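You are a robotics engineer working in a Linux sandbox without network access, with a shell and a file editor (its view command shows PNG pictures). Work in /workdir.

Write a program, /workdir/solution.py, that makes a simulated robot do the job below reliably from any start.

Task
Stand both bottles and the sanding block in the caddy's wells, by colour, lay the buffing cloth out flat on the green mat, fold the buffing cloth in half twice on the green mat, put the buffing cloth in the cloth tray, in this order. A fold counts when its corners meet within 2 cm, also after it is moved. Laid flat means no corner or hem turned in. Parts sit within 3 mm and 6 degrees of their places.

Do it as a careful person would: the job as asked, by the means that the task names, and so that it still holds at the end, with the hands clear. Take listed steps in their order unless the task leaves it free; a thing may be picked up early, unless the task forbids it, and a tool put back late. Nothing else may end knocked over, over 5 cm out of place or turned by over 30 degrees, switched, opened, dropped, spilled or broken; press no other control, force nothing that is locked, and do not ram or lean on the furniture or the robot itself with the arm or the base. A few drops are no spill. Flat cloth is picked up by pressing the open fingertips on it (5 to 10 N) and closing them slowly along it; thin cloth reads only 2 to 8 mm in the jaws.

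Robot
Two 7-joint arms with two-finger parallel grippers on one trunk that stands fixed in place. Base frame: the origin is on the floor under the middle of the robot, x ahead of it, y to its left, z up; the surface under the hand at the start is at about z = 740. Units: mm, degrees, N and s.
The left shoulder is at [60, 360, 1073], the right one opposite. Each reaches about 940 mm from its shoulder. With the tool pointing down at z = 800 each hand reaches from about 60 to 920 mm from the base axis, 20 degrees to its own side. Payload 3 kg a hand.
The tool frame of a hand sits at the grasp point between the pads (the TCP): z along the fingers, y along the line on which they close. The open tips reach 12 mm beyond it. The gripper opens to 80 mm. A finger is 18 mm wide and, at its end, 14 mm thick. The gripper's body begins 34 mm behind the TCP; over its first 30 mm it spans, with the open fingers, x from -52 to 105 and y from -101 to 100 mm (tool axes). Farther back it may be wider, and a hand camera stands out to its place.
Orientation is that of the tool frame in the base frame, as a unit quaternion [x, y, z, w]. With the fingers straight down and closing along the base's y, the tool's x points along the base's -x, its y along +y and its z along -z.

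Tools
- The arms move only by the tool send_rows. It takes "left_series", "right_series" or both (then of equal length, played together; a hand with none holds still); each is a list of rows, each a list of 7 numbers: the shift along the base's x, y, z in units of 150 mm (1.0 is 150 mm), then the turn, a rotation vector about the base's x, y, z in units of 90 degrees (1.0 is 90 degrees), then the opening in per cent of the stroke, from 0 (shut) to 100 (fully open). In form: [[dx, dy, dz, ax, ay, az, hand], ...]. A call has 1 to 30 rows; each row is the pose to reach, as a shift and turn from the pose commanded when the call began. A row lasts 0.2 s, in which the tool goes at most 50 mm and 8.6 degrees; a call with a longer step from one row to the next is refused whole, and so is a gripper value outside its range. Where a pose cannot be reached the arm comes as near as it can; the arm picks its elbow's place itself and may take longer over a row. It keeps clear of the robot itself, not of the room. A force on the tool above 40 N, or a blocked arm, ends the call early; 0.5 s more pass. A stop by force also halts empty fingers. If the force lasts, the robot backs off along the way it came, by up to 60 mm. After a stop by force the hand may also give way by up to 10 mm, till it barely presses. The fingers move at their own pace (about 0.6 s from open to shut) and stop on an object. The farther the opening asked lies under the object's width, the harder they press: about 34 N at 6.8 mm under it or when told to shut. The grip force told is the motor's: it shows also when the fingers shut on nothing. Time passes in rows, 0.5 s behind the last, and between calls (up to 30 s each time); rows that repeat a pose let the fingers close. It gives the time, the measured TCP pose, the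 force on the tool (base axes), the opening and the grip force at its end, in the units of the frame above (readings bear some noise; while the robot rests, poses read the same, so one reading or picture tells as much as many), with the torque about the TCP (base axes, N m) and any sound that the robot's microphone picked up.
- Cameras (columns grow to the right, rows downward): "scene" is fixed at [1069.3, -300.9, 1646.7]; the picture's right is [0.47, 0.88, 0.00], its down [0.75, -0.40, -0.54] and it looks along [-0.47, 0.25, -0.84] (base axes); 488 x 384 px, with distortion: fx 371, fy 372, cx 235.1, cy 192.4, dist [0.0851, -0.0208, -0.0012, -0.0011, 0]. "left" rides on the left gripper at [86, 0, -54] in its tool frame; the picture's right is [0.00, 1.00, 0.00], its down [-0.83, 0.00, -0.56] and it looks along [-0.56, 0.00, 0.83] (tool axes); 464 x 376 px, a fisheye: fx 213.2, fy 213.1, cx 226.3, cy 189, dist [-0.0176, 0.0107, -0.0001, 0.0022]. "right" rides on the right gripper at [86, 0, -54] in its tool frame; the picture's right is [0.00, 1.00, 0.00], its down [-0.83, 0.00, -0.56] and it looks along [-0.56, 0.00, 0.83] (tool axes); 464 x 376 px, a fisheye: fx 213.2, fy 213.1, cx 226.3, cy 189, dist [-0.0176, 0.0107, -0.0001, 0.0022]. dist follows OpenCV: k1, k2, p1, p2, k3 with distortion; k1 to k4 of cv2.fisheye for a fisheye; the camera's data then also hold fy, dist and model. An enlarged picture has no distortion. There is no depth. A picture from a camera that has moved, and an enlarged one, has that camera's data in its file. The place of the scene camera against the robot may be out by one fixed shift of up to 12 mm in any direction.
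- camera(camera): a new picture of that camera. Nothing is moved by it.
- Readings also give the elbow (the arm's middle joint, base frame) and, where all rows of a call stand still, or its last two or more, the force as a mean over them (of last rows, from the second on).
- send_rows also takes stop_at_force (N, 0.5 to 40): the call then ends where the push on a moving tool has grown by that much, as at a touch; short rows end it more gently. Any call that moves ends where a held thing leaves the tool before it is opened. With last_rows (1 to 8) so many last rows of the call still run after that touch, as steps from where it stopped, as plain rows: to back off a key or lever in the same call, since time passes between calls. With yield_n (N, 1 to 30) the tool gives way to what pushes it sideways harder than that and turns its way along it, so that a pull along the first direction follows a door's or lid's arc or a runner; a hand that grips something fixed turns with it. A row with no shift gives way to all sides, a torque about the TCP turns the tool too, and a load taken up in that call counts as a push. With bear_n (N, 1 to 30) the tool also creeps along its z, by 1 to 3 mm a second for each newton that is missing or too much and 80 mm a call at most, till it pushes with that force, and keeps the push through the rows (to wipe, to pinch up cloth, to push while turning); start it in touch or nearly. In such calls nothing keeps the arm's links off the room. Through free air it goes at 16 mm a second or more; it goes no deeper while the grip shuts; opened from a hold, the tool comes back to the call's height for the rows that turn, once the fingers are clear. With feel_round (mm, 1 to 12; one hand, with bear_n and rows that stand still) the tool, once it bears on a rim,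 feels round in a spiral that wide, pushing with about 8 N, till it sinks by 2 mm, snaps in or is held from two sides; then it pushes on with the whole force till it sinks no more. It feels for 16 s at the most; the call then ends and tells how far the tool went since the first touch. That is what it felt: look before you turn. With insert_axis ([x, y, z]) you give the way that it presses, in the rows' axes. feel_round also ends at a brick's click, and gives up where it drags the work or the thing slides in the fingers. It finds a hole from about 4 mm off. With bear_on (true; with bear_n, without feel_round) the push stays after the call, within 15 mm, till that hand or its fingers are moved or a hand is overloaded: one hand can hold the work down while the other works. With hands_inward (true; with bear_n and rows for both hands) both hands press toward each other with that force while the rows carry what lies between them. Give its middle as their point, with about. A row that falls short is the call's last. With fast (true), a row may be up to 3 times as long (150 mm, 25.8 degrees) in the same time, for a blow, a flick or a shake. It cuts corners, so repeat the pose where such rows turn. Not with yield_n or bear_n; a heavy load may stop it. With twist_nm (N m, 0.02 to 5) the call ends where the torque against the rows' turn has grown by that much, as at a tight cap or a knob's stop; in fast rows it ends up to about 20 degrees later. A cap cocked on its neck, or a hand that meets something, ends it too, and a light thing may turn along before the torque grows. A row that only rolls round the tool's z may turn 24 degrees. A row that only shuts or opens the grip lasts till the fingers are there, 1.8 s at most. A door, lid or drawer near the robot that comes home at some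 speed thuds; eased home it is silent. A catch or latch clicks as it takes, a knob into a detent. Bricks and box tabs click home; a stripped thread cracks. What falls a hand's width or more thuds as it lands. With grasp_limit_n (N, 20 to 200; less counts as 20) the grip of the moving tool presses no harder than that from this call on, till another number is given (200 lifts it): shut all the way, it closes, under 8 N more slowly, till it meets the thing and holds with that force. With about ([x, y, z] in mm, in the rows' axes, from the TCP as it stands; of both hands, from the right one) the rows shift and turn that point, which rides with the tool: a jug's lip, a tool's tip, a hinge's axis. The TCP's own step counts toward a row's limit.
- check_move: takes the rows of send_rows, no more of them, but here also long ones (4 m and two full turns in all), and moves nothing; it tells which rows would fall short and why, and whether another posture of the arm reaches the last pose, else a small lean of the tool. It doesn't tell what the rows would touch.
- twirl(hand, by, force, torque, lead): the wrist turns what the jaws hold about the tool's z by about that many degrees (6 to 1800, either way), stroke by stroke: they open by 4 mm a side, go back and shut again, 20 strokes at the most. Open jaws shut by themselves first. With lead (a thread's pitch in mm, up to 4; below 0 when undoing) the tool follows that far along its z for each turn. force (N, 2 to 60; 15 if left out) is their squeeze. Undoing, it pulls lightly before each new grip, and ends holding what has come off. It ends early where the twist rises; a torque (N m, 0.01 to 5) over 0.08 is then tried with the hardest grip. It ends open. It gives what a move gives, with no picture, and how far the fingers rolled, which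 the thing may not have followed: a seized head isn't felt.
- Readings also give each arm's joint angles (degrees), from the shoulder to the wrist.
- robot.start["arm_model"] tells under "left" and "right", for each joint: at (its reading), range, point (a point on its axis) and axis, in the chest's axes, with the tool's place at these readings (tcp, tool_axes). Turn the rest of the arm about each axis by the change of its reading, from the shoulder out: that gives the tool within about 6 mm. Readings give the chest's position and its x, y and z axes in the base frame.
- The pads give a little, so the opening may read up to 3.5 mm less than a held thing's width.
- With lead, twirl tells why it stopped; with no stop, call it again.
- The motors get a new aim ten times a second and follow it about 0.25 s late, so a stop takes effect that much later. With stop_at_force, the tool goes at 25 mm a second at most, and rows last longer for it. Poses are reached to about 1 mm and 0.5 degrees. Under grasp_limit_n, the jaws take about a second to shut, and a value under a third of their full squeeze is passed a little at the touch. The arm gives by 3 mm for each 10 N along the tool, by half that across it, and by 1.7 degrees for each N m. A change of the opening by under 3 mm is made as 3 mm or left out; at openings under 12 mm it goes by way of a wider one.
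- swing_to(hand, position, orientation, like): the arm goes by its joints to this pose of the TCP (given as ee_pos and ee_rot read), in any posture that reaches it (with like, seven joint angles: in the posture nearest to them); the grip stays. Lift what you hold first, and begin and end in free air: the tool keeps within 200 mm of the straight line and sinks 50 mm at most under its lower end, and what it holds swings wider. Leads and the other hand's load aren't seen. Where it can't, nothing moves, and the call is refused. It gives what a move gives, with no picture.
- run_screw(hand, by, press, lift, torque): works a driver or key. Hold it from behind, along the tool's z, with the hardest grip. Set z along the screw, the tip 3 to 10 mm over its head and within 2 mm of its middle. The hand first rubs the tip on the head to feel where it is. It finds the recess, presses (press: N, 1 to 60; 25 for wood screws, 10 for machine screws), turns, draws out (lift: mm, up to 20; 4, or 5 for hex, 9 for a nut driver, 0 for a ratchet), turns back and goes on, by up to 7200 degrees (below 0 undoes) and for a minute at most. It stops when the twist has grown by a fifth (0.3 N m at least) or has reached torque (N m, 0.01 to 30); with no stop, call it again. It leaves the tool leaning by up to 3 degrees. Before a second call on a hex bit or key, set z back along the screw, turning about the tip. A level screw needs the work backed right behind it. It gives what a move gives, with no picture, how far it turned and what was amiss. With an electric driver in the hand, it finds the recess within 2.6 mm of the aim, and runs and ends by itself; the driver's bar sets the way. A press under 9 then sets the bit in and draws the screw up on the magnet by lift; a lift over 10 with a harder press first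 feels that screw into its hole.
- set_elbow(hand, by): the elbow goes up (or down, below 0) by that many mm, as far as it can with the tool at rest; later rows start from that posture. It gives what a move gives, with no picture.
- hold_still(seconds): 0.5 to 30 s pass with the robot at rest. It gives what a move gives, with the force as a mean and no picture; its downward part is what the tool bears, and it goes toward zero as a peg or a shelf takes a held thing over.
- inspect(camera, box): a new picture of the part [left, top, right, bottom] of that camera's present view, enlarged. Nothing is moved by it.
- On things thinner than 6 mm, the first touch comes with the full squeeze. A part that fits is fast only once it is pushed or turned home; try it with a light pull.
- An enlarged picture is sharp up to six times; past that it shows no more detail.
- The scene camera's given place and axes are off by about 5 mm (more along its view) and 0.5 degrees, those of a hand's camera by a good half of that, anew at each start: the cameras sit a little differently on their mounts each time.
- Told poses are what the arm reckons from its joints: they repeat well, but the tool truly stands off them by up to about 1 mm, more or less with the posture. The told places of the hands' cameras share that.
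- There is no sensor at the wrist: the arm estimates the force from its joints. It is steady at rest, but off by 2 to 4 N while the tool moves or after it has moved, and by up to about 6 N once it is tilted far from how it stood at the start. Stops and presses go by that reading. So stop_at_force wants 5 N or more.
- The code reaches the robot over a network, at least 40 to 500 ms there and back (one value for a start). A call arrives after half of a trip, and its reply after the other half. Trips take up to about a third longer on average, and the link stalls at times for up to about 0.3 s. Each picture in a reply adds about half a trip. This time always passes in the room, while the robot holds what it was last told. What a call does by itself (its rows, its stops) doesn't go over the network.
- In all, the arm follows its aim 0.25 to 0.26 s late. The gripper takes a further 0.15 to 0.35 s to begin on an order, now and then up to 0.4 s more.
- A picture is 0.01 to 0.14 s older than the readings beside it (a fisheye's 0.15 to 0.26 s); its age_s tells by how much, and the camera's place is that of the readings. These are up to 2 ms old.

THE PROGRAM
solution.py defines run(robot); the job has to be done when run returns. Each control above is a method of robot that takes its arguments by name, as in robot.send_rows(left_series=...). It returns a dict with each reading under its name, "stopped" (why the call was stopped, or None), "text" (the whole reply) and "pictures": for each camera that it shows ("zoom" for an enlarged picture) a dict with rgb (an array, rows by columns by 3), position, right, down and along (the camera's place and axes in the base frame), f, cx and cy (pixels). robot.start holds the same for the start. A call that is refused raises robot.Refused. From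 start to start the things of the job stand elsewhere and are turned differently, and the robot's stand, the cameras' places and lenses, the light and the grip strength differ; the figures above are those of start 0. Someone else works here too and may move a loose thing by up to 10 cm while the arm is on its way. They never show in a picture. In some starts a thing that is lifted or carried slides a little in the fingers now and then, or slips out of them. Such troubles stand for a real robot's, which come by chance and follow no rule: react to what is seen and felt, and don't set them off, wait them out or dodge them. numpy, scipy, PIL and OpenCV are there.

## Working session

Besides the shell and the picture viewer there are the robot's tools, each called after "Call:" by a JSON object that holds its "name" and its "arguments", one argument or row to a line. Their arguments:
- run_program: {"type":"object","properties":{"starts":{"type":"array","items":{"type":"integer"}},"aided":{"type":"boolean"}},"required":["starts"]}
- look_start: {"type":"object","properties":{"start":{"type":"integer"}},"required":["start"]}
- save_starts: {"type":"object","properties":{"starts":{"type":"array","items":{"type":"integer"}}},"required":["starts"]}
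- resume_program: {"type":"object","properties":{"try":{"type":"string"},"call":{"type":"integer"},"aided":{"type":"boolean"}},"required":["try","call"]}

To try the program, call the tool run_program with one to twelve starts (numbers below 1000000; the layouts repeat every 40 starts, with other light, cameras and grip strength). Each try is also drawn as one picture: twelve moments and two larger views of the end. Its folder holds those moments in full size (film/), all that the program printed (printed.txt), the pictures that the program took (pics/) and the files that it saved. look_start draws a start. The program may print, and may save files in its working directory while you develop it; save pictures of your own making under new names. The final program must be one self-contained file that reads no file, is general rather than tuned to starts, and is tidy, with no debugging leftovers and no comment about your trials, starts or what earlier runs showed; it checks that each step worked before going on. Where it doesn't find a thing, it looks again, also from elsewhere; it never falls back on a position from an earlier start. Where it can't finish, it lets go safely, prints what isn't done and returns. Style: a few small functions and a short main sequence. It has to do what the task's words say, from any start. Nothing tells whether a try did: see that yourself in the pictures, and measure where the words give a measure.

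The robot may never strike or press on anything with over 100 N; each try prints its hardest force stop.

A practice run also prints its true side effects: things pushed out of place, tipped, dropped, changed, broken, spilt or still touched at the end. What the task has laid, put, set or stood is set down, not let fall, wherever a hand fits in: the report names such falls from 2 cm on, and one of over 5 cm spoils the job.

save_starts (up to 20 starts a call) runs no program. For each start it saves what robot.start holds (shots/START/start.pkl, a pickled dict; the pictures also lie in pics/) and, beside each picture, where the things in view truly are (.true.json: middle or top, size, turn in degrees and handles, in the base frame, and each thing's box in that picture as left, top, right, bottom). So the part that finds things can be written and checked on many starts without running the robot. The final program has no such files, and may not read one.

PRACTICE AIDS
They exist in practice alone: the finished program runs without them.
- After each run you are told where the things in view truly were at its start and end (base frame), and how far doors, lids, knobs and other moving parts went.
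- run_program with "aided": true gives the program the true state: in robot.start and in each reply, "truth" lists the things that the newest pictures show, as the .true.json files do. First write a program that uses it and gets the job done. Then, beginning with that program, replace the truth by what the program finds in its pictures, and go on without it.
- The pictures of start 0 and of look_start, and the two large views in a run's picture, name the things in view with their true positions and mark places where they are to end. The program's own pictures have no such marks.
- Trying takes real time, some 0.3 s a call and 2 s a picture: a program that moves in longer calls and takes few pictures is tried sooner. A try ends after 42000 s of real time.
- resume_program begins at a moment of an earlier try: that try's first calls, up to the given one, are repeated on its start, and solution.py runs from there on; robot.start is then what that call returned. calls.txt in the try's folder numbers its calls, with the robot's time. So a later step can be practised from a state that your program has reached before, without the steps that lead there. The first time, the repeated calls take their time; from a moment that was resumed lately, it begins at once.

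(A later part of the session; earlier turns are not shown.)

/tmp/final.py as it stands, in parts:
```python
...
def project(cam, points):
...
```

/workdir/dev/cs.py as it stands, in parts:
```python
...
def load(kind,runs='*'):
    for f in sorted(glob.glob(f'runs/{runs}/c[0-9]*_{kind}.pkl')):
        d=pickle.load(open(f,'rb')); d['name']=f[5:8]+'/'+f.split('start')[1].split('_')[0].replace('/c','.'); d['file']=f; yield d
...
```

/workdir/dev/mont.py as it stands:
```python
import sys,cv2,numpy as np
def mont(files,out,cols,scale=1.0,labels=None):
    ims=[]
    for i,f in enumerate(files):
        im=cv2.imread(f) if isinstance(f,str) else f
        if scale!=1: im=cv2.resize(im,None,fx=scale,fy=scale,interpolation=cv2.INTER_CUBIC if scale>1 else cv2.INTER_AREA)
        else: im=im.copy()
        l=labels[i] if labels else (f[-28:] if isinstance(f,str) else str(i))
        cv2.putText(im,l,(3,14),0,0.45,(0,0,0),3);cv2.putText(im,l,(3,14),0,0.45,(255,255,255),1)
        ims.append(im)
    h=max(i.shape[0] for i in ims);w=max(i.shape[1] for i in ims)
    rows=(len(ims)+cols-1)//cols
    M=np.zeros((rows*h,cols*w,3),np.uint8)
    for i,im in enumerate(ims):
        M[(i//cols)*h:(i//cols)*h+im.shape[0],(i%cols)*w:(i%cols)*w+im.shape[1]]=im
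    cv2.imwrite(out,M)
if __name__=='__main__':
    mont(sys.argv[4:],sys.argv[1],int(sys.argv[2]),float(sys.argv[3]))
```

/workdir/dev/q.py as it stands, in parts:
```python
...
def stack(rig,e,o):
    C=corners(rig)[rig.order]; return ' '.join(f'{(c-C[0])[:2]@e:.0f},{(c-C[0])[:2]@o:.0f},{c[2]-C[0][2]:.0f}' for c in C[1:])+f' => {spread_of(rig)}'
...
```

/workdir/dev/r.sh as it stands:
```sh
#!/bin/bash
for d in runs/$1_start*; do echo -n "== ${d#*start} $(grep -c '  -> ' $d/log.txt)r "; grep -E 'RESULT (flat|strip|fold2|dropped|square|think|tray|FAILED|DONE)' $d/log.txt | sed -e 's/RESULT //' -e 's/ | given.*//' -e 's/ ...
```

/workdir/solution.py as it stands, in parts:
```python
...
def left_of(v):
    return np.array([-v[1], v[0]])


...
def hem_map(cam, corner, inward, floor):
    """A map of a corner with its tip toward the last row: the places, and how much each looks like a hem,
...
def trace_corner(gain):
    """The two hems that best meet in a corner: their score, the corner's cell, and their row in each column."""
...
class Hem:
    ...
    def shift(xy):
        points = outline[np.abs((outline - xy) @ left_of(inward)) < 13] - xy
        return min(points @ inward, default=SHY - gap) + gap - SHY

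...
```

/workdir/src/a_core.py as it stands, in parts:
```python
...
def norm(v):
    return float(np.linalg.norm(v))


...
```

```bash
cd /workdir; dev/r.sh 170; echo; dev/r.sh 172 | cut -c1-700; ls runs | sed 's/_.*//' | uniq -c | tail -22 | tr '\n' ' '; df -h . | tail -1
```

```text
== 10 6r F0.95;A 5,-12,9;A 11,2,8;B -12,-14,3;B -1,-2,9;B -4,3,9;f 2.7 3.8 30;SQ -5,-0,10 -5,-5,9 -18,-17,31 =25/40~18/27 et8 es6;SQ -1,3,7 -2,-1,7 0,-1,21 =4/21~16/17 et9 eb8;SQ -0,4,5 8,-3,6 12,-4,20 =14/23~5/16 et9 eh9 eb8;T -3,-2,8 10,-12,7 -10,-15,22 =20/28~34/34 et9 es21 eh8 eb22;T 2,-3,9 29,-20,1 18,-23,18 =36/36~36/36 es19 eb45;DONE (36, 36);
== 11 5r F0.96;A 2,-3,6;A 8,1,8;B -6,-7,4;f 2.6 2.9 30;SQ -5,-7,3 9,-18,10 -6,-21,20 =22/30~26/29 et10 eh11;SQ -5,-7,3 12,-19,9 -3,-22,15 =22/27~24/27 et8 eh10;T -2,-15,4 11,-32,11 -7,-32,17 =33/37~36/36 et12;T -2,-13,4 11,-29,10 -8,-18,17 =31/33~35/35 et9;DONE (31, 33);
== 13 6r FAILED time;
== 18 3r F1.0;A 6,-12,5;A 14,1,5;B -5,-7,0;B 0,-1,2;f 2.5 2.7 30;SQ -0,-4,2 -11,6,2 -13,2,7 =14/15~12/14;SQ 1,-5,1 -2,3,2 -3,-1,8 =8/9~5/11;T 3,-3,1 -0,2,2 -9,1,9 =13/15~15/16;T 3,-4,1 3,1,4 -2,-2,9 =5/9~7/9;DONE (5, 9);
== 19 6r F0.98;A 5,-8,0;A 11,-1,5;B -18,-19,-3;B -17,-3,4;B 0,-13,0;f 2.4 11.3 30;SQ -2,-12,0 2,-9,17 -7,-15,20 =17/26~20/26 es9 eh11;SQ 0,-9,1 11,-2,11 7,4,16 =14/21~11/18 eh11;T -4,-12,1 4,-10,15 -11,-4,13 =17/19~13/19 eh13;T -6,-11,1 4,-10,13 -8,-4,13 =14/17~12/17 eh13;DONE (14, 17);
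== 3 4r F0.95;A 3,-6,6;A 9,-0,7;B -8,-5,-1;B -2,-0,2;f 2.7 3.0 30;SQ -3,-4,2 -0,2,0 -10,4,7 =11/13~10/12 es6;T -1,-4,2 1,-7,3 -9,-8,8 =12/15~15/15;T 4,-3,0 4,-5,2 1,-4,6 =6/7~6/9;DONE (6, 7);
== 40 5r F0.97;A -2,-18,-2;A 13,-4,2;B -3,-12,-1;B -1,-4,2;f 2.6 3.8 30;SQ -1,-7,0 5,-9,6 -7,-6,6 =12/12~8/13 es9;T -1,-8,0 -1,-10,5 -23,-2,3 =23/23~22/23 es18;T 3,-8,0 9,-11,5 -6,-5,7 =16/16~12/22 et13 es8;DONE (16, 16);
== 41 3r F0.97;A 0,-13,-2;A 14,-1,1;B -2,-13,6;B 1,-2,3;f 2.9 2.5 30;SQ 1,-3,2 -6,-13,7 -17,-18,8 =25/26~24/26;SQ 1,-2,1 1,-6,4 -7,2,5 =11/11~10/11;T 1,-2,1 -0,-6,4 -17,4,4 =20/20~24/24 es7 eh6;T 3,-2,1 17,-13,0 3,-2,4 =21/21~20/20 eh7;DONE (21, 21);
== 44 7r F0.98;A -4,-14,12;A -18,13,6;B -21,20,2;B -0,6,0;f 2.0 2.6 30;SQ -10,22,0 -9,-2,7 -59,-29,6 =70/70~52/53 et31 es16 eb11;SQ -6,29,-2 -0,11,1 -51,-6,7 =57/58~37/38 et27 es21 eb12;SQ -6,30,-2 2,14,0 -50,8,8 =52/53~25/26 et26 es20 eb14;SQ -6,30,-2 4,14,0 -50,10,7 =53/54~25/26 et27 es21 eb12;SQ -6,30,-2 5,14,0 -49,8,8 =54/55~27/27 et25 es23 eb14;T -3,28,0 -1,9,5 -65,3,5 =68/68~39/40 et29 es25 eb7;T -2,29,0 3,11,0 -47,11,6 =50/51~35/35 et22 es23 eh9 eb9;T -2,28,0 6,9,0 -40,4,5 =46/47~33/33 et22 es22 eh9 eb9;DONE (46, 47);
== 6 13r FAILED time;
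== 7 4r F0.98;A 4,0,2;A 7,1,1;B 2,-8,4;B 2,1,5;f 2.8 3.1 30;SQ 0,-4,5 5,-5,5 -3,-7,9 =8/12~10/10 es6 eh6;T 1,-1,5 -6,-3,6 -16,-4,9 =17/18~16/17;T 1,-1,4 -3,1,5 -8,2,8 =9/11~8/10 eb6;DONE (9, 11);
== 9 7r F0.98;A 13,7,-2;A 16,5,-1;B 2,-8,1;B -1,0,1;f 2.5 2.9 30;SQ -2,-3,2 5,-11,8 -10,-22,21 =24/32~22/24;SQ -2,-2,2 7,-9,2 -7,-12,18 =14/23~22/22 eh9 eb7;SQ -2,-2,2 5,-4,2 -17,1,17 =22/27~18/29 et16 eb13;SQ -3,-3,2 -1,-7,2 -21,-2,17 =22/27~18/19 eb8;SQ -3,-3,2 7,-6,2 -14,-1,15 =22/26~21/22 es8 eh11 eb8;T -1,-2,2 7,-14,4 -20,-12,17 =27/30~24/30 et17 eh6 eb15;T -1,-2,2 4,-11,3 -29,-6,16 =33/35~39/40 et6 es12 eh16 eb6;T 16,-9,0 27,-21,0 5,-18,15 =34/34~35/35 et9;T 10,-2,0 16,-7,0 -9,-4,16 =25/30~27/27 es9 eb6;T 10,-2,0 16,-3,1 -12,2,15 =28/31~27/30 es9;DONE (28, 31);

== 10 15r F0.96;A 2,-4,-2;A 9,2,-2;B 2,-2,1;B 4,3,1;f 3.0 3.2 30;D -40,-12,23 -75,-19,10;SQ 5,-4,0 26,-17,8 24,-18,9 =31/32~25/26 eb7;SQ 3,-2,1 19,-7,9 5,4,3 =20/22~21/21 es17 eb19;SQ 6,-4,0 29,-18,3 15,-6,0 =34/34~21/21 et7 es26 eh7 eb28;SQ 10,-9,-3 39,-30,4 30,-19,1 =49/50~50/50 et7 es28 eh7 eb57;FAILED  50 mm apart;F0.95;A 3,-5,-7;A 13,3,-9;A 13,3,-9;A 14,6,-10;B -4,-2,0;B 9,-5,-2;f 2.7 3.0 30;D -4,-18,16 -13,-9,1;SQ 4,-7,-1 3,-21,13 -8,-10,0 =21/25~18/19 es11;SQ 5,-7,-1 12,-15,12 -1,-3,1 =19/23~20/20 eh6;FAILED  20 mm apart;
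== 11 6r F0.96;A 11,-6,-4;A 20,27,7;A 16,17,7;A 11,5,6;B 10,-6,1;B 4,1,3;f 9.3 3.5 30;D -1,8,2 -17,-10,2;SQ -1,2,1 -4,10,-2 -10,-7,4 =18/19~20/21 es17 eb9;SQ -0,3,2 -2,14,-2 -6,11,3 =15/15~9/10 es10 eb8;T 1,2,2 -1,9,0 -13,2,3 =14/14~19/20 es11 eb8;T 2,2,2 0,10,-1 -5,4,4 =10/10~13/14 es12 eb8;DONE (10, 10);
== 12 22r F0.99;FAILED the first fold was not made;F0.96;A 12,-7,8;A 11,-2,7;A 16,2,7;B -6,-4,2;B 6,-0,2;FAILED  20 mm apart;
== 13 4r F0.97;A 0,-6,2;A 12,3,2;B -4,-3,2;B 5,-0,1;f 2.9 2.9 30;D 3,1,1 -7,-2,7;SQ 7,-5,0 3,1,2 -7,-1,6 =15/16~14/14;SQ 8,-4,0 3,1,2 2,-3,4 =9/9~9/9;T 3,-5,1 -1,-3,2 -16,-1,6 =19/20~24/24;T 5,-5,1 3,-3,2 -3,2,3 =11/11~14/15 es8;T 5,-5,1 4,-3,2 -2,0,4 =9/9~15/16 es7;DONE (9, 9);
== 15 30r F0.95;A -4,-23,0;A 13,-10,2;B -12,4,0;B 4,1,1;f 3.2 10.0 30;D -13,-8,18 -24,-14,25;SQ 10,-2,-1 -2,-12,16 -10,-13,20 =23/31~21/27 es6;SQ 11,-1,0 6,-10,15 1,-2,21 =11/23~13/24 es17;FAILED a corner of the cloth is turned in;FAILED time;
== 17 21r F0.93;A 5,-29,-3;A 12,-14,-1;B -6,-7,5;B 5,-3,8;f 3.2 2.9 30;D -15,-16,5 -27,-8,20;SQ 4,-7,7 -10,-20,5 -20,2,8 =25/25~26/27 es15;SQ 7,-7,7 -3,-19,4 1,-0,12 =19/21~9/13 es16;T 3,-10,8 -6,-25,4 -7,-6,11 =26/26~18/20 es17;T 3,-10,7 -6,-24,3 -5,-2,11 =25/25~15/17 et6 es19 eb6;T 3,-10,7 -5,-24,3 -3,-0,11 =24/25~15/17 et7 es19 eh6 eb7;T 3,-10,7 -5,-24,3 -3,-0,11 =24/25~17/19 et11 es15;T 4,-8,7 -5,-22,3 -3,1,11 =23/24~18/20 et11 es13;FAILED  20 mm apart;
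== 2 6r F0.96;A 8,1,0;A 8,4,3;B 1,-15,2;f 2.9 2.6 30;D 6,4,2 -8,-3,16;SQ 1,-8,2 -4,12,0 -9,-0,8 =20/20~14/16 et7 es18 eh9 eb7;SQ 2,-5,1 -3,14,0 -8,9,7 =19/19~11/12 et7 es15 eh8 eb8;T -2,-4,2 -7,11,1 -20,8,8 =22/23~20/21 et6 es11 eh7 eb9;T 7,-6,0 5,8,0 -7,7,8 =19/21~12/13 et6 es6 eh9 eb7;DONE (19, 21);
== 44 3r F0.96;A -14,-5,2;A -16,19,-1;B -22,15,6;B 8,0,5;f 2.6 3.5 30;D 4,-1,4 -12,-27,6;SQ 2,6,5 -2,1,4 -14,-20,6 =30/30~31/32 es14;SQ 4,8,3 2,11,3 -3,8,6 =11/11~11/11 es8;T 1,4,3 -2,2,4 -6,-11,7 =16/17~15/16 es15;T 1,4,4 -2,2,5 -5,-10,7 =16/16~16/16 es15;DONE (16, 16);
== 5 0r 
== 6 25r FAILED time;
== 8 27r F0.93;A -6,6,2;A 4,10,-7;A 9,15,-8;B -14,43,4;B 5,15,7;f 1.4 3.0 30;D -3,-5,9 -22,-17,7;SQ -0,16,10 -2,-5,9 -20,-19,7 =40/40~44/45 et7 es7 eh14;SQ -0,16,10 -2,-5,9 -20,-19,7 =40/40~49/49 et11 es10 eh13 eb12;SQ -0,16,10 -2,-5,9 -20,-19,7 =40/40~49/49 et8 es10 eh15 eb15;SQ -0,16,10 -2,-5,9 -20,-19,7 =40/40~63/63 et13 es38 eh25 eb13;SQ -0,16,10 -2,-5,9 -20,-19,7 =40/40~70/70 et14 es38 eh31 eb14;FAILED a corner of the cloth is turned in;
== 9 15r F0.95;A 5,-1,9;A 8,1,9;B -5,-5,10;B 5,1,13;f 2.6 2.7 30;D -2,-9,8 -32,-18,29;SQ 2,3,6 3,-8,6 -17,-6,24 =21/30~27/28 es10 eh7;SQ 3,3,3 20,-5,2 8,-2,22 =20/23~23/24 et9 es15 eh21 eb9;SQ 3,3,4 26,-5,0 20,-3,20 =26/28~18/18 et9 es13 eh24 eb9;T 5,-2,3 25,-9,0 -2,-7,21 =27/34~36/36 et10 es22 eh21 eb10;T 12,-3,0 40,-13,0 22,-12,21 =42/42~25/25 et12 es23 eh24 eb13;FAILED  25 mm apart;
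      1 155      12 156       1 157       1 158       1 159       1 160       1 161       1 162      12 163       1 164       1 165       1 166       1 167       1 168       1 169      12 170       1 171      12 172       1 173       1 174       1 175      12 176 /dev/vda        252G   12G   70G  14% /
```

```bash
cd /workdir; ls runs/*/c[0-9]*_*.pkl | sed 's/_start.*_/ /' | sort | uniq -c | tr '\n' ';'; ls dev; grep -n "^def picture" -A32 src/b_see.py; grep -n "^class Plan" -A28 src/b_see.py;  grep -n "^def view_pose" -A14 src/*.py
```

```text
      1 runs/107 square.pkl;      2 runs/107 strip.pkl;      1 runs/107 tray.pkl;      1 runs/108 square.pkl;      2 runs/108 strip.pkl;      1 runs/108 tray.pkl;      1 runs/109 square.pkl;      1 runs/109 tray.pkl;     25 runs/111 square.pkl;     54 runs/111 strip.pkl;     25 runs/111 tray.pkl;      5 runs/116 tray.pkl;      2 runs/117 strip.pkl;      2 runs/118 square.pkl;      7 runs/118 strip.pkl;      4 runs/118 tray.pkl;      6 runs/119 square.pkl;      8 runs/119 strip.pkl;      6 runs/119 tray.pkl;      2 runs/120 square.pkl;      4 runs/120 strip.pkl;      2 runs/120 tray.pkl;      1 runs/121 square.pkl;      8 runs/121 strip.pkl;      2 runs/121 tray.pkl;      6 runs/122 square.pkl;      2 runs/122 tray.pkl;     47 runs/123 square.pkl;     88 runs/123 strip.pkl;     40 runs/123 tray.pkl;      2 runs/146 square.pkl;      3 runs/146 strip.pkl;      2 runs/146 tray.pkl;      2 runs/147 square.pkl;      3 runs/147 strip.pkl;      2 runs/147 tray.pkl;      1 runs/149 square.pkl;      1 runs/149 tray.pkl;      1 runs/150 square.pkl;      1 runs/150 tray.pkl;      1 runs/151 tray.pkl;     12 runs/152 square.pkl;     98 runs/152 strip.pkl;      9 runs/152 tray.pkl;     26 runs/153 square.pkl;     43 runs/153 strip.pkl;     20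 runs/153 tray.pkl;      3 runs/154 square.pkl;      3 runs/155 square.pkl;     14 runs/156 square.pkl;     35 runs/156 strip.pkl;     14 runs/156 tray.pkl;     21 runs/163 square.pkl;     37 runs/163 strip.pkl;     17 runs/163 tray.pkl;      3 runs/168 square.pkl;      4 runs/168 tray.pkl;      3 runs/169 square.pkl;      3 runs/169 tray.pkl;     24 runs/170 square.pkl;     41 runs/170 strip.pkl;     24 runs/170 tray.pkl;      2 runs/171 square.pkl;      4 runs/171 strip.pkl;     26 runs/172 square.pkl;     49 runs/172 strip.pkl;     16 runs/172 tray.pkl;an.py
b.sh
base.py
col.py
cs.py
cz.py
dbg.py
dg.py
e1.py
e10.py
e2.py
e3.py
e4.py
e5.py
e6.py
e7.py
e8.py
e9.py
ed.py
f1.py
f2.py
f3.py
f4.py
f5.py
f6.py
f7.py
f8.py
f9.py
final.py
flats.txt
g1.py
g2.py
g3.py
g4.py
g5.py
g6.py
g7.py
g8.py
g_fold_old.txt
g_fold_tent.py
h1.py
h2.py
h3.py
h4.py
h5.py
h6.py
h7.py
h8.py
h9.py
i1.py
i2.py
j1.py
j2.py
j3.py
j4.py
j5.py
j6.py
j7.py
j8.py
k1.py
k2.py
k3.py
k4.py
k5.py
k6.py
k7.py
k8.py
k9.py
l.sh
l1.txt
m0.py
m1.png
m1.py
m2.png
m2.py
m3.py
m4.py
m5.py
m6.py
m7.py
meas.py
mont.py
n0.py
n1.py
n2.py
n3.py
n4.py
n5.py
o1.py
o2.py
o3.py
p2.py
p3.py
p4.py
q.py
r.sh
s.sh
s2.sh
s3.sh
slips.py
sp.sh
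stall.py
t1.py
t10.py
t11.py
t12.py
t13.py
t14.py
t15.py
t16.py
t17.py
t18.py
t19.py
t2.py
t3.py
t4.py
t5.py
t6.py
t7.py
t8.py
t9.py
tab.py
tab2.py
tr.py
vo.py
vp.py
vs.py
vt.py
vz.py
y.sh
z.sh
34:def picture(rig, hand, points=None):
35-    """A picture of a hand's camera; with points, an enlarged one of the part that holds them."""
36-    if points is None:
37-        cam = rig.robot.camera(camera=hand)['pictures'][hand]
38-    else:
39-        start = rig.robot.start
40-        whole = turned(start['pictures'][hand], rig.rot(hand) * Rot.from_quat(start[hand + '_ee_rot']).inv(),
41-                       rig.pos(hand) + rig.rot(hand).apply(LENS))
42-        size, uv = np.array(whole['rgb'].shape[1::-1]), project(whole, points)
43-        low, high = np.clip(uv.min(0), 0, size - 24), np.clip(uv.max(0) + 1, 24, size)
44-        box = [int(v) for v in (*low, *np.maximum(high, low + 24))]
45-        cam = rig.robot.inspect(camera=hand, box=box)['pictures']['zoom']
46-    return remounted(dict(cam, tool=rig.rot(hand)), rig.mount[hand])
47-
48-
49-def view_pose(target, distance, yaw, lean=(0, 0), slant=18):
50-    """A pose from which the hand's camera sees the target at this slant against the fingers."""
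51-    q = pose((0, 0), 0, yaw, lean)
52-    sight = np.array([-np.sin(np.radians(slant)), 0, np.cos(np.radians(slant))])
53-    q[:3] = np.asarray(target) - tool_rot(q).apply(LENS + distance * sight)
54-    return q
55-
56-
57-def hsv(rgb):
58-    """Hue in degrees, saturation and value from 0 to 1."""
59-    return cv2.split(cv2.cvtColor(rgb.astype(np.float32) / 255, cv2.COLOR_RGB2HSV))
60-
61-
62-class Plan:
63-    """A picture laid onto a level plane: a square map round a point."""
64-
65-    def __init__(self, cam, centre, half, z, grain=1.0):
66-        self.cam, self.grain, self.origin = cam, grain, np.asarray(centre[:2], float) - half
62:class Plan:
63-    """A picture laid onto a level plane: a square map round a point."""
64-
65-    def __init__(self, cam, centre, half, z, grain=1.0):
66-        self.cam, self.grain, self.origin = cam, grain, np.asarray(centre[:2], float) - half
67-        steps = np.arange(0, 2 * half, grain)
68-        self.x, self.y = np.meshgrid(self.origin[0] + steps, self.origin[1] + steps)
69-        self.points = np.stack([self.x.ravel(), self.y.ravel(), np.full(self.x.size, z)], 1)
70-        uv = project(cam, self.points).astype(np.float32).reshape(*self.x.shape, 2)
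71-        height, width = cam['rgb'].shape[:2]
72-        self.seen = (uv[..., 0] >= 0) & (uv[..., 0] <= width - 1) & (uv[..., 1] >= 0) & (uv[..., 1] <= height - 1)
73-        self.rgb = cv2.remap(cam['rgb'], uv, None, cv2.INTER_LINEAR)
74-
75-    def place(self, pixels):
76-        return self.origin + np.asarray(pixels, float).reshape(-1, 2) * self.grain
77-
78-    def sample(self, image, xy):
79-        return ndimage.map_coordinates(image, ((np.atleast_2d(xy) - self.origin) / self.grain).T[::-1],
80-                                       order=1, mode='nearest')
81-
82-
83-# ---------------------------------------------------------------- finding rigid things
84-
85-def box_body(length, width, low, high):
86-    return np.array([[a * length / 2, b * width / 2, z] for a in (-1, 1) for b in (-1, 1) for z in (low, high)])
87-
88-
89-def round_body(diameter, low, high):
90-    return np.array([[*way(a) * diameter / 2, z] for a in range(0, 360, 10) for z in (low, high)])
src/b_see.py:49:def view_pose(target, distance, yaw, lean=(0, 0), slant=18):
src/b_see.py-50-    """A pose from which the hand's camera sees the target at this slant against the fingers."""
src/b_see.py-51-    q = pose((0, 0), 0, yaw, lean)
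src/b_see.py-52-    sight = np.array([-np.sin(np.radians(slant)), 0, np.cos(np.radians(slant))])
src/b_see.py-53-    q[:3] = np.asarray(target) - tool_rot(q).apply(LENS + distance * sight)
src/b_see.py-54-    return q
src/b_see.py-55-
src/b_see.py-56-
src/b_see.py-57-def hsv(rgb):
src/b_see.py-58-    """Hue in degrees, saturation and value from 0 to 1."""
src/b_see.py-59-    return cv2.split(cv2.cvtColor(rgb.astype(np.float32) / 255, cv2.COLOR_RGB2HSV))
src/b_see.py-60-
src/b_see.py-61-
src/b_see.py-62-class Plan:
src/b_see.py-63-    """A picture laid onto a level plane: a square map round a point."""
```

```bash
cd /workdir; cat dev/vs.py; cat > dev/vq.py <<'E'
import sys,pickle,glob,numpy as np,cv2
sys.path.insert(0,'.'); import solution as S
def tile(f,k=1,size=300,half=42,marks=None):
    d=pickle.load(open(f,'rb')); cam=d['cams'][k]; C=d['C'][list(d['ids'])]
    c=S.project(cam,C.mean(0)[None]+np.r_[8*d['inward'],0])[0]; s=half*cam['f']/np.linalg.norm(cam['position']-C.mean(0))
    M=np.array([[-size/2/s,0,size/2+c[0]*size/2/s],[0,-size/2/s,size/2+c[1]*size/2/s]])
    im=cv2.warpAffine(cam['rgb'][:,:,::-1].copy(),M,(size,size),flags=cv2.INTER_CUBIC)
    for p,col in zip(S.project(cam,C),((0,0,255),(0,255,255),(255,128,0),(255,0,255)) if len(C)==4 else ((0,0,255),(255,0,255))):
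        cv2.circle(im,tuple((M@[*p,1]).astype(int).tolist()),2,col,-1)
    if marks is not None:
        for p in S.project(cam,np.array(marks)): cv2.drawMarker(im,tuple((M@[*p,1]).astype(int).tolist()),(255,255,255),0,7)
    cv2.putText(im,f[5:-4].replace('start',''),(2,12),0,0.4,(255,255,255)); return im
def sheet(T,cols):
    T=T+[T[0]*0]*(-len(T)%cols); cv2.imwrite('dev/m1.png',np.vstack([np.hstack(T[i:i+cols]) for i in range(0,len(T),cols)]))
if __name__=='__main__':
    F=[]
    for d in sorted(glob.glob('runs/17[02]_start*')):
        g=sorted(glob.glob(d+'/c*_square.pkl'))
        if g: F.append(g[min(1,len(g)-1)])
    sheet([tile(f,int(sys.argv[1])) for f in F[:20]],5)
E
python3 dev/vq.py 1
```

```text
import sys,pickle,glob,os;sys.path.insert(0,'dev')
from mont import mont
for _f in 'a_core b_see'.split(): exec(open(f'src/{_f}.py').read())
ims=[];L=[];N=int(os.environ.get('N',300));K=int(os.environ.get('CAM',1))
for f in sys.argv[1:]:
    if f.endswith('png'):
        im=cv2.imread(f); ims.append(cv2.resize(im,None,fx=N/im.shape[1],fy=N/im.shape[1])); L.append(f[14:-4]); continue
    d=pickle.load(open(f,'rb')); cam=d['cams'][K]; im=cam['rgb'][:,:,::-1]; s=N/im.shape[1]
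    im=cv2.resize(im,None,fx=s,fy=s,interpolation=cv2.INTER_AREA); g=im[:,:,1].astype(float); m=(im[:,:,2]>1.25*g)
    if m.sum()>100: im[m]=np.clip((g/np.median(g[m])-1)*220+160,0,255)[m][:,None]
    for i,c in zip(d['ids'],((0,0,255),(0,255,255),(255,128,0),(255,0,255))): cv2.circle(im,tuple((project(cam,d['C'][i])[0]*s).astype(int).tolist()),3,c,1)
    ims.append(np.ascontiguousarray(im[::-1,::-1])); L.append(f[14:-4])
mont(ims,'dev/m1.png',int(os.environ.get('COLS',5)),1,L)
```

View /workdir/dev/m1.png

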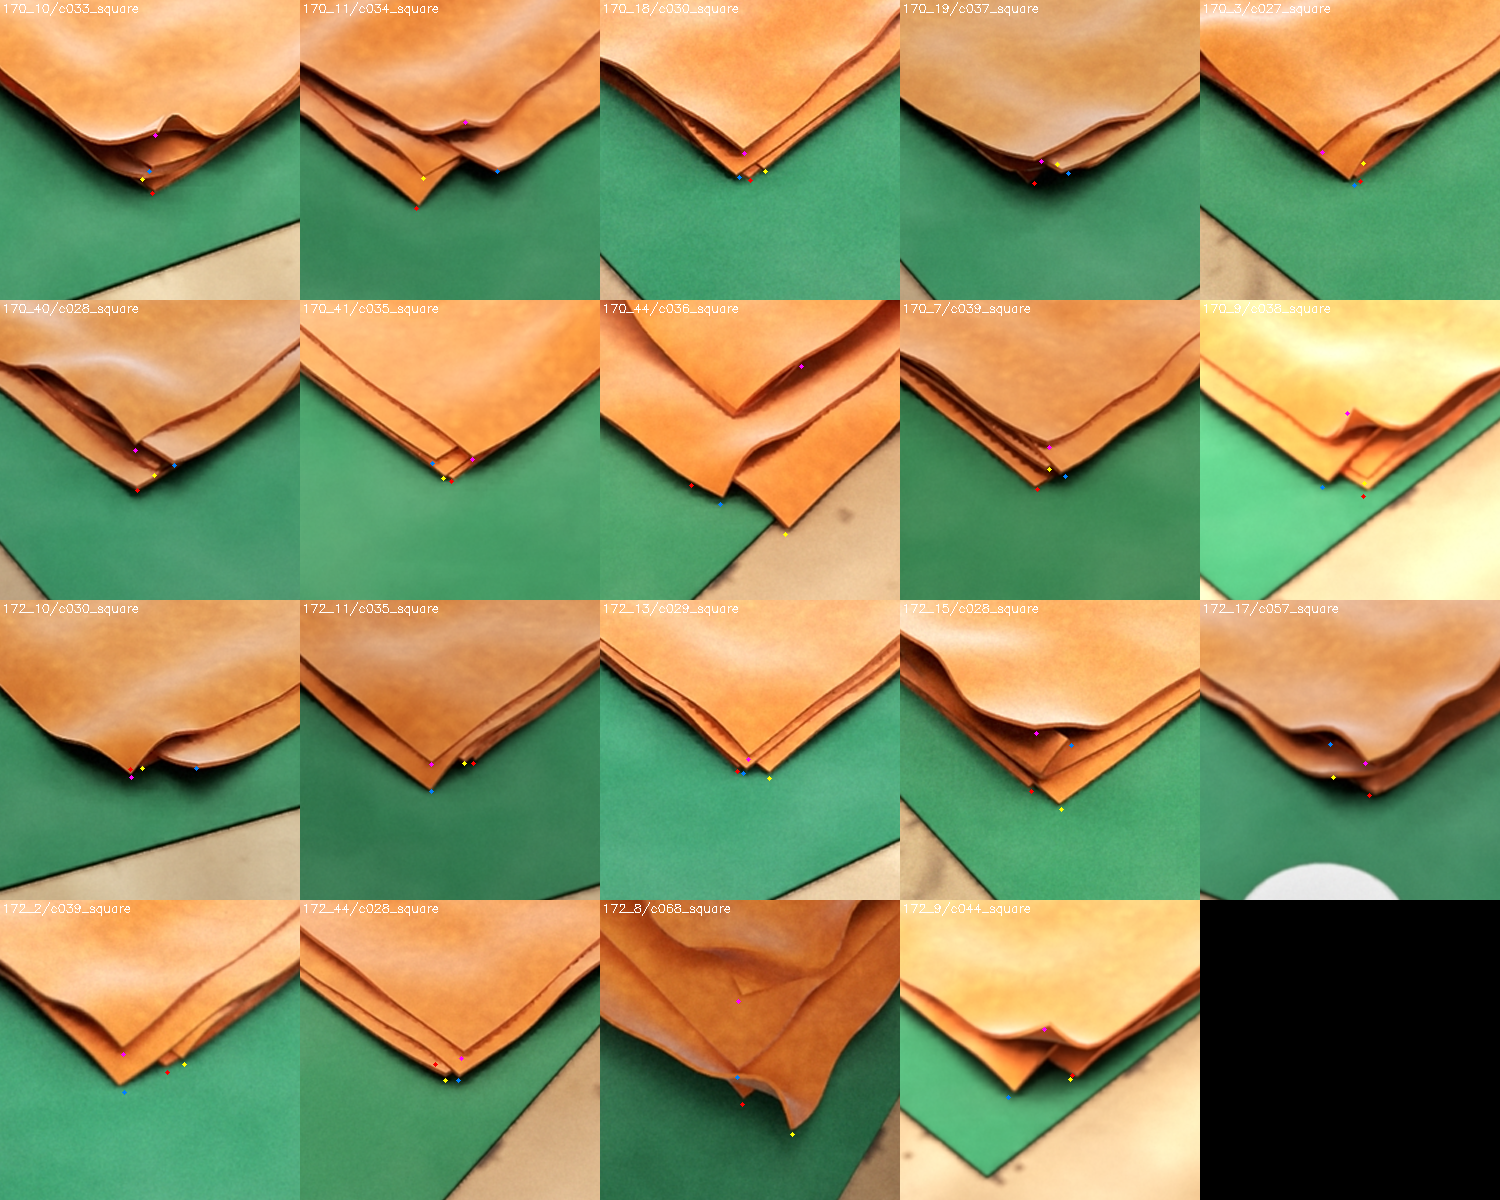

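```bash
cd /workdir; cat > dev/seq.py <<'E'
import sys,pickle,glob,numpy as np
def sequences(pat='runs/1[567]*_start*'):
    out=[]
    for d in sorted(glob.glob(pat)):
        cur=None
        for f in sorted(glob.glob(d+'/c[0-9]*_*.pkl')):
            p=pickle.load(open(f,'rb')); p['f']=f; k=f.split('_')[-1][:-4]
            if 'cams' not in p or 'ids' not in p: break
            if k=='strip': k='B' if p['ids'][0]==p['order'][0] else 'A'
            if cur is None or k=='A' and (cur['B'] or cur['square']): cur=dict(A=[],B=[],square=[],tray=[]); out.append(cur)
            cur[k].append(p)
    return out
def eo(p,v): v=np.asarray(v); return np.stack([v[...,:2]@p['e'],v[...,:2]@p['o'],v[...,2]],-1)
def T(p): return p['C'][list(p['order'])][::-1]
E
cat > dev/u1.py <<'E'
from seq import *
np.set_printoptions(precision=1,suppress=True,linewidth=150)
Q=[s for s in sequences('runs/1[567]*_start*') if s['square'] and int(s['square'][0]['f'][5:8])>=153]
print(len(Q))
def st(n,X): X=np.array(X); print(n,len(X),'med',np.median(X,0),'mad',1.48*np.median(abs(X-np.median(X,0)),0),'sd',X.std(0))
F=[s for s in Q if s['A'] and s['B']]
b=[];h=[];se=[]
for s in F:
    p=s['square'][0]; a=T(s['B'][-1]); c=T(p); b.append(eo(p,c[3]-a[3])); h.append(eo(p,c[2]-a[2])); A=eo(s['B'][-1],a[1]-a[0]); se.append([*A,*eo(p,c[1]-c[0]),*eo(p,c[0]-c[3])])
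st('bottom',b); st('third',h); se=np.array(se); st('A, s-t, t-b',se)
for k,n in ((3,'e'),(4,'o')):
    X=np.c_[se[:,[0,1,6,7,8]],np.ones(len(se))]; w=np.linalg.lstsq(X,se[:,k])[0]; print(n,w.round(2).tolist(),(se[:,k]-X@w).std())
for kind in ('square','tray'):
    D=np.array([eo(p,T(q)-T(p)) for s in Q for p,q in zip(s[kind],s[kind][1:])]); print(kind,len(D))
    for i in (1,2,3):
        for k in (0,1):
            X=np.c_[D[:,0,k],np.ones(len(D))]; w=np.linalg.lstsq(X,D[:,i,k])[0]; r=D[:,i,k]-X@w; print(' ',i,'eo'[k],w.round(2).tolist(),round(r.std(),1),round(1.48*np.median(abs(r)),1),end='')
        print()
D=np.array([eo(s['tray'][0],T(s['tray'][0])-T(s['tray'][0])[3])-eo(s['square'][-1],T(s['square'][-1])-T(s['square'][-1])[3]) for s in Q if s['tray']])
for i in range(3): st('stow %d'%i,D[:,i])
st('z',[T(p)[:,2]-p['floor'] for s in Q for k in('square','tray') for p in s[k]])
E
cd dev; python3 -c "
import os;os.chdir('..');import sys;sys.path.insert(0,'dev');exec(open('dev/u1.py').read())"
```

```text
51
bottom 47 med [0. 0. 0.] mad [0.1 0.3 0. ] sd [1.6 4.  1.7]
third 47 med [ 0.3 -1.9 -1. ] mad [2.5 3.6 1.5] sd [ 5.  10.8  2.4]
A, s-t, t-b 47 med [11.5  5.4  1.  10.   3.  -4.  -9.  -6.  11. ] mad [ 6.7  6.5  3.   6.4  9.1  5.9  9.8 10.6  7.4] sd [ 7.2  7.3  4.8 17.7 15.4  9.1 24.5 19.9  7.9]
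e [-0.66, 0.18, -0.61, 0.1, 0.18, 10.79] 8.900588568508635
o [-0.42, 0.37, -0.32, -0.16, 0.24, -0.58] 10.458511838029162
square 74
  1 e [0.58, 0.54] 3.4 2.6  1 o [0.58, -0.72] 3.5 2.2
  2 e [0.24, -0.07] 2.5 1.7  2 o [0.21, -0.03] 3.0 1.2
  3 e [0.03, -0.3] 1.6 0.4  3 o [-0.01, 0.39] 1.8 0.6
tray 55
  1 e [0.74, -0.74] 3.1 2.5  1 o [0.74, -0.07] 2.4 1.9
  2 e [0.31, 0.07] 2.6 2.3  2 o [0.35, -0.36] 1.5 1.3
  3 e [0.0, 0.02] 0.2 0.0  3 o [0.01, -0.11] 0.4 0.2
stow 0 43 med [-10.4  -3.9   1. ] mad [7.7 8.2 1.5] sd [12.4  7.5  3.2]
stow 1 43 med [-3.  -4.8  1. ] mad [6.1 5.9 1.5] sd [6.2 5.1 3.9]
stow 2 43 med [ 0.2 -0.7  1. ] mad [2.7 2.8 1.5] sd [3.2 3.3 1.8]
z 223 med [13.  7.  4.  1.] mad [7.4 5.9 3.  0. ] sd [6.6 6.2 3.2 1.7]
```

```bash
cd /workdir; cat > dev/u2.py <<'E'
import sys;sys.path.insert(0,'dev')
from seq import *
Q=[s for s in sequences('runs/1[567]*_start*') if s['square'] and s['A'] and s['B'] and int(s['square'][0]['f'][5:8])>=156]
f=lambda v:'%4.0f%4.0f'%tuple(v[:2])
print('          A first  A last  A at B | B first B last | third second top z | s-t')
for s in Q:
    p=s['square'][0]; a=T(s['B'][-1]); c=T(p); a0=T(s['A'][0]); a1=T(s['A'][-1])
    print('%-10s'%p['f'][5:].split('/')[0].replace('start',''),f(eo(p,a0[1]-a0[0])),f(eo(p,a1[1]-a1[0])),f(eo(p,a[1]-a[0])),'|',f(eo(p,a0[2]-a0[3])),f(eo(p,a[2]-a[3])),'|',*[f(eo(p,c[i]-c[3])) for i in (2,1,0)],'%3.0f'%(c[0,2]-c[3,2]),'|',f(eo(p,c[1]-c[0])))
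E
python3 dev/u2.py
```

```text
          A first  A last  A at B | B first B last | third second top z | s-t
156_1        -2 -16   24   8   24   8 |    5  12    8  14 |   10  13   21 -13    0  -3  30 |   21 -10
156_10        6  -9   22  10   21  11 |    1 -16   -0  -2 |    3  -4  -14   8  -11   0   4 |   -3   8
156_14        7   9   13   9   13   9 |    3   3    3   3 |    4   2   10   1   -3  -6  32 |   12   7
156_4        10  12   18  13   18  13 |   21 -22    7  -1 |    9  -2   19 -10    8  -2  14 |   10  -9
156_7         3  -2   17   5   17   5 |   -1  -6   -3  -0 |   -1  -0    9   3    9  -4   8 |   -0   7
156_9        15 -15   32   6   32   6 |   -3  -8   -2  -4 |   -2  -4   -8   5   -3  -2  23 |   -5   7
163_0        11  -7   14   7   14   6 |    4 -11   -0   2 |    2  -2   34  14  -11  16  15 |   45  -2
163_1        -3 -15    8   1    7   1 |   -1 -11    1  -1 |    0  -5   13  -6    4  -8   6 |    9   2
163_12        9 -22   10   1   10   1 |    6  -6    9   3 |    8  -0  -12  22  -16   5  23 |    3  16
163_14        1   3    3  -1    3   6 |  -14  -2   -8   4 |  -20   7    4   7   -6  -8   5 |   10  15
163_15       -4 -14    7   2    2  -0 |   -9  -5   -8   4 |   -7   3   26 -13   11 -12  20 |   14  -0
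163_16        2  -5    8   3    8   3 |    2  -2    2  -2 |    2  -5   10   8   -5  12   8 |   14  -4
163_17       13   7   13   7   17  12 |   -8 -12   -4   1 |   -4  -2   -3  20   -9   2  22 |    6  18
163_2         2  -7    7   4    7   4 |    0  -5    1  -4 |    0  -5    9  -1    1  -6  13 |    9   5
163_4        13 -12    2   3    5   5 |    2 -11   -0   6 |   -8  16  -51 -12 -143 -97  14 |   92  85
163_5        32 -21   35   3   35   3 |   -5  -7    4   6 |    6   9  -31  -2   -9 -12  21 |  -22  10
170_10        5 -12   11   1    2  -2 |  -12 -14   -4   3 |   -5  -0   -5  -5  -18 -17  31 |   13  12
170_11        2  -3    8   1    8   1 |   -5  -8   -5  -8 |   -5  -7    9 -18   -6 -21  20 |   15   3
170_18        6 -12   14   1   14   2 |   -5  -6    0  -1 |   -0  -4  -11   6  -13   2   7 |    2   4
170_19        5  -8   11  -1   11   8 |  -17 -19    1 -13 |   -2 -12    2  -9   -7 -15  20 |    9   6
170_3         2  -6    9  -1    8  -1 |   -8  -4   -2  -0 |   -3  -4   -0   2  -10   4   7 |   10  -2
170_40       -1 -18   13  -4   13  -4 |   -4 -13   -0  -4 |   -1  -7    5  -9   -7  -6   6 |   12  -3
170_41       -0 -13   14  -1   14  -1 |   -2 -13    1  -2 |    1  -3   -6 -13  -17 -18   8 |   11   6
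170_44       -4 -14  -19  13    2  15 |  -14   9   -0   6 |  -10  22   -9  -2  -59 -29   6 |   50  27
170_7         4   0    7   2    7   2 |    2  -8    2   1 |    0  -4    5  -5   -3  -7   9 |    8   2
170_9        13   7   16   5   15   6 |    2  -8   -1   0 |   -2  -3    5 -11  -10 -22  21 |   15  11
171_0         6   0    7   2    6   2 |    0  -2    5  -0 |    4  -2   11  -9    1  -1  10 |   10  -8
172_10        3  -4    9   2    4   1 |    2  -2    4   4 |    5  -4   26 -17   24 -18   9 |    2   2
172_10        3  -5   14   7   12   6 |   -3  -2    9  -4 |    4  -7    3 -21   -8 -10   0 |   11 -11
172_11       11  -6   11   6   11   6 |    0  -3    4   1 |   -1   2   -4  10  -10  -7   4 |    6  18
172_13        0  -6   12   4   10   3 |   -3  -3    5   0 |    7  -5    3   1   -7  -1   6 |   10   1
172_15       -2 -23   14  -9   12 -10 |  -12   3    4   1 |   10  -2   -2 -12  -10 -13  20 |    8   1
172_17        6 -29   12 -14   12 -15 |   -6  -7    5  -3 |    4  -7  -10 -20  -20   2   8 |   10 -22
172_2         8   0    9   3    9   3 |    0 -15    0 -15 |    1  -8   -4  12   -9  -0   8 |    5  12
172_44      -13  -6  -19  17    8  29 |  -25  13    8   1 |    2   6   -2   1  -14 -20   6 |   11  21
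172_8        -7   4    5  17    5  18 |  -23  39    2  16 |   -0  16   -2  -5  -20 -19   7 |   17  14
172_9         5  -1    8   1    5   2 |   -5  -5    5   1 |    2   3    3  -8  -17  -6  24 |   20  -2
```

```bash
cd /workdir; cp -r src src_bak176; cat > dev/u3.py <<'E'
import sys;sys.path.insert(0,'dev');sys.path.insert(0,'.')
from seq import *
from solution import *
Q=[s for s in sequences('runs/1[567]*_start*') if s['A'] or s['square']]
for s in Q:
    for k in s:
        for p in s[k]:
            V=[]
            for cam in p['cams']:
                c,inw,floor=p['c'],p['inward'],p['floor']
                places,hems=hem_map(cam,c,inw,floor)
                uv = project(cam, np.c_[places.reshape(-1, 2), np.full(hems.size, floor)]).astype(np.float32).reshape(places.shape)
                rgb=cv2.remap(cam['rgb'], uv, None, cv2.INTER_LINEAR, borderMode=cv2.BORDER_REPLICATE)
                rows, covered = np.arange(len(hems))[:, None], 0; L=[]; H=hems
                for _ in range(3):
                    passed = ndimage.shift(np.cumsum(np.clip(2 * hems - 0.6, 0, 1), axis=0), (5, 0), order=0)
                    score, cell, path = trace_corner(np.maximum(hems * (0.6 + 0.4 * np.exp(-passed / 1.5)), covered))
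                    L.append((score,cell,path))
                    hems = hems * np.maximum.accumulate((rows > path + 12) | ((rows >= path) & (hems < 0.3)), axis=0)
                    covered = 0.45 * (np.abs(rows - path) <= 2)
                V.append(dict(rgb=rgb,hems=(H*255).astype(np.uint8),L=L,eye=np.array(cam['position'])))
            p['V']=V; del p['cams'],p['cam']
pickle.dump(Q,open('dev/Q.pkl','wb')); print(len(Q),sum(len(s[k]) for s in Q for k in s))
E
time python3 dev/u3.py; rm -f log.txt
```

```text
76 537
real	0m56.778s
user	0m54.981s
sys	0m1.494s
```

```bash
cd /workdir; cat > dev/u4.py <<'E'
import sys;sys.path.insert(0,'dev');sys.path.insert(0,'.')
from seq import *; from vq import sheet
from solution import *
Q=pickle.load(open('dev/Q.pkl','rb'))
P=[p for s in Q for k in s for p in s[k]]
def local(p,X): X=np.asarray(X); return np.stack([(X[...,:2]-p['c'])@left_of(p['inward']),-(X[...,:2]-p['c'])@p['inward'],X[...,2]-p['floor']],-1)
def seem(eye,X): return eye[:2]+(X[...,:2]-eye[:2])*(eye[2]/(eye[2]-X[...,2]))[...,None]
for p in P:
    p['true']=local(p,p['C'][list(p['ids'])][::-1])
    for v in p['V']: v['leye']=local(p,v['eye'])
def old(p):
    tips=np.array([[v['L'][0][1][1]/2-55,v['L'][0][1][0]/2-85,0] for v in p['V']]); rays=np.array([(v['leye']-t)/v['leye'][2] for v,t in zip(p['V'],tips)])
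    par=rays[1]-rays[0]; h=np.clip(((tips[0]-tips[1])@par+0.3)/(par@par+0.05),1,30); return (tips+h*rays).mean(0)
def show(p,est=None):
    out=[]
    for v in p['V']:
        im=v['rgb'][:,:,::-1].copy(); im[v['L'][0][2][::3],np.arange(220)[::3]]=255
        for q,col in zip(seem(v['leye'],p['true']),((255,0,255),(255,128,0),(0,255,255),(0,0,255))): cv2.circle(im,(int(2*q[0]+110),int(2*q[1]+170)),2,col,-1)
        if est is not None:
            for q,col in zip(seem(v['leye'],np.atleast_2d(est)),((255,0,255),(255,128,0),(0,255,255),(0,0,255))): cv2.drawMarker(im,(int(2*q[0]+110),int(2*q[1]+170)),col,0,9)
        out.append(im[20:220,20:200])
    im=np.hstack(out); cv2.putText(im,p['f'][5:-4].replace('start',''),(2,12),0,0.4,(0,0,0)); return im
if __name__=='__main__':
    E=np.array([old(p)-p['true'][0] for p in P]); z=np.array([p['true'][0,2] for p in P])
    for a,b in ((0,6),(6,10),(10,14),(14,18),(18,24),(24,50)):
        m=(z>=a)&(z<b); n=np.linalg.norm(E[m],axis=1); print(a,b,m.sum(),np.median(E[m],0).round(1),np.percentile(n,[50,80,95]).round(1))
    bad=[p for p,e in zip(P,E) if 9<norm(e)<30 and int(p['f'][5:8])>=163]; print(len(bad))
    sheet([show(p,old(p)) for p in bad[::max(1,len(bad)//20)][:20]],4)
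E
python3 dev/u4.py
```

```text
0 6 171 [0.4 0.4 3.1] [ 3.6 13.5 49.7]
6 10 126 [ 0.2 -0.4  1.4] [ 2.6  7.  29.1]
10 14 83 [ 0.2 -0.5  0.3] [ 2.4  4.5 30.7]
14 18 62 [ 1.  -0.4 -1.4] [  5.7  12.8 288.4]
18 24 68 [ 4.4 -1.2 -6.4] [12.3 15.8 64.4]
24 50 23 [ -3.1  -2.1 -10.2] [ 16.   39.5 103.2]
61
```

View /workdir/dev/m1.png

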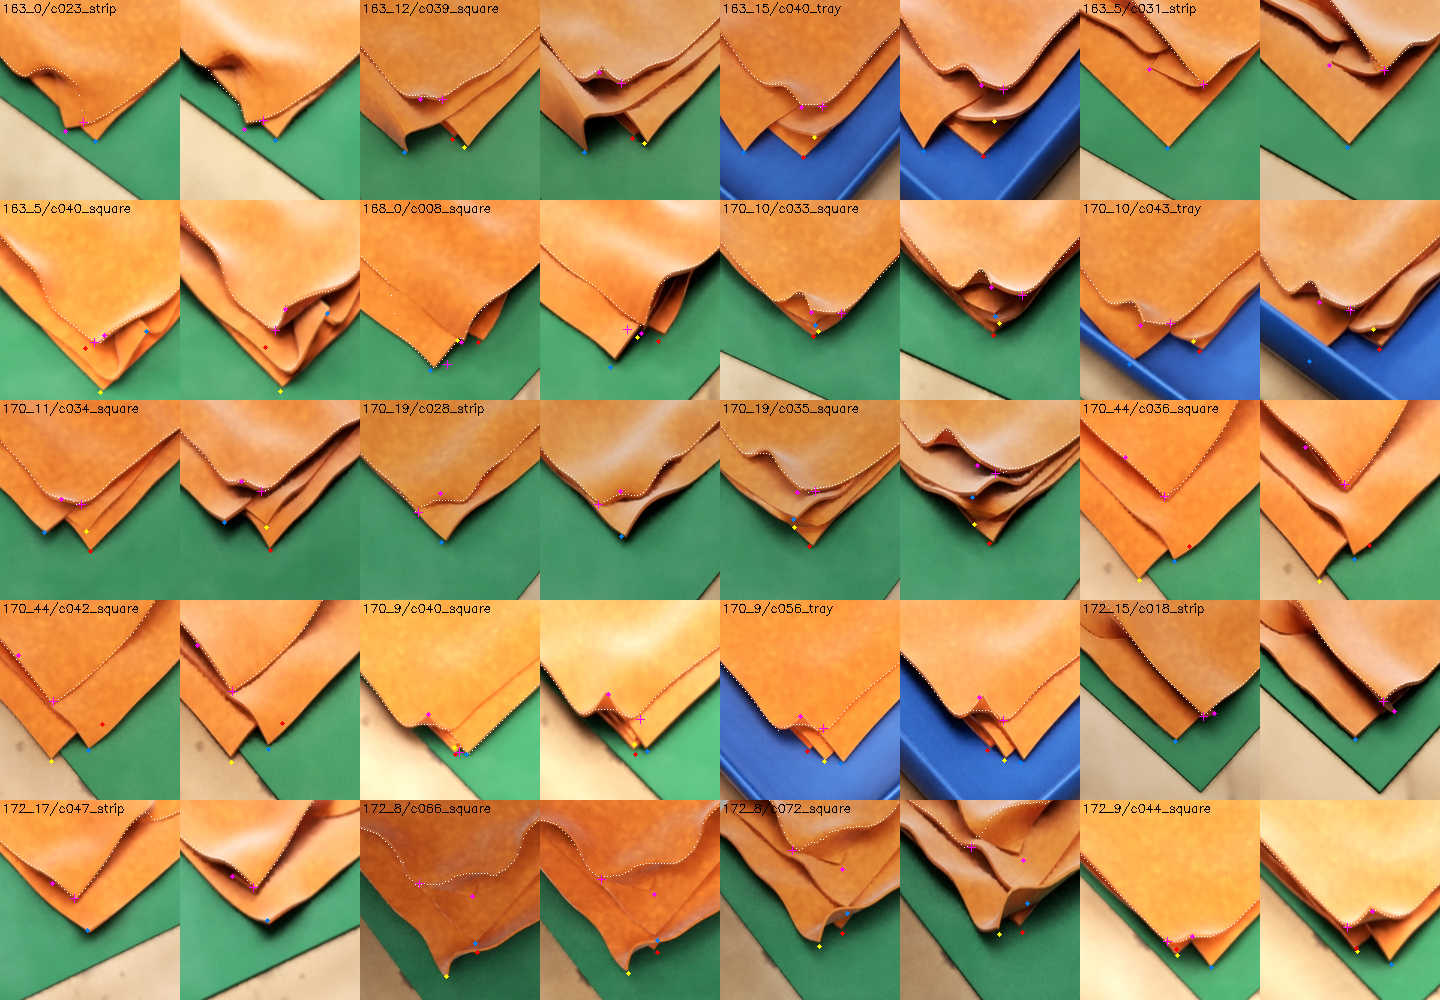

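```bash
cd /workdir; cat > dev/u5.py <<'E'
from u4 import *
A=np.arange(-55,55,0.5)
def hem3(p,layer=0,sm=2):
    (e0,e1)=[v['leye'] for v in p['V']]; r0,r1=[ndimage.gaussian_filter1d(v['L'][layer][2]/2-85.,sm) for v in p['V']]
    H=np.arange(0,35,0.5)[:,None]; X=np.stack([A+(e0[0]-A)*H/e0[2],r0+(e0[1]-r0)*H/e0[2],H+0*A],-1)
    s=seem(e1,X); miss=np.abs(s[...,1]-np.interp(s[...,0],A,r1))+0.03*abs(H-6); k=miss.argmin(0)
    return X[k,np.arange(len(A))],miss.min(0),r0,r1
def new(p,k=0.7,sm=2,w=0):
    X,miss,r0,r1=hem3(p); f=ndimage.gaussian_filter1d(X[:,1]+k*X[:,2],sm)+w*ndimage.gaussian_filter1d(r0,24); i=f.argmax(); return X[i],i,r0,r1
G=[p for p in P if norm(old(p)-p['true'][0])<30]; z=np.array([p['true'][0,2] for p in G]); TT=np.array([p['true'][0] for p in G])
def rep(name,est):
    E=est-TT; n=np.linalg.norm(E,axis=1); print(name,' | '.join(f'{np.percentile(n[(z>=a)&(z<b)],[50,85]).round(1)} {np.median(E[(z>=a)&(z<b),2]):.0f}' for a,b in ((0,8),(8,14),(14,18),(18,50))),round(np.mean(n>7),3))
if __name__=='__main__':
    rep('old',np.array([old(p) for p in G]))
    for k,sm,w in ((0,2,0),(0.3,2,0),(0.7,2,0),(0,2,2),(0.3,2,2),(0.7,2,2),(0.3,2,5),(0.7,2,5),(0,12,0),(0,2,20)): rep(f'{k} {sm} {w}',np.array([new(p,k,sm,w)[0] for p in G]))
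E
PYTHONPATH=dev python3 dev/u5.py
```

```text
Traceback (most recent call last):
  File "/workdir/dev/u5.py", line 1, in <module>
    from u4 import *
  File "/workdir/dev/u4.py", line 2, in <module>
    from seq import *; from vq import sheet
                       ^^^^^^^^^^^^^^^^^^^^
  File "/workdir/dev/vq.py", line 1, in <module>
    import sys,pickle,glob,numpy as np,cv2
ModuleNotFoundError: No module named 'cv2'
```

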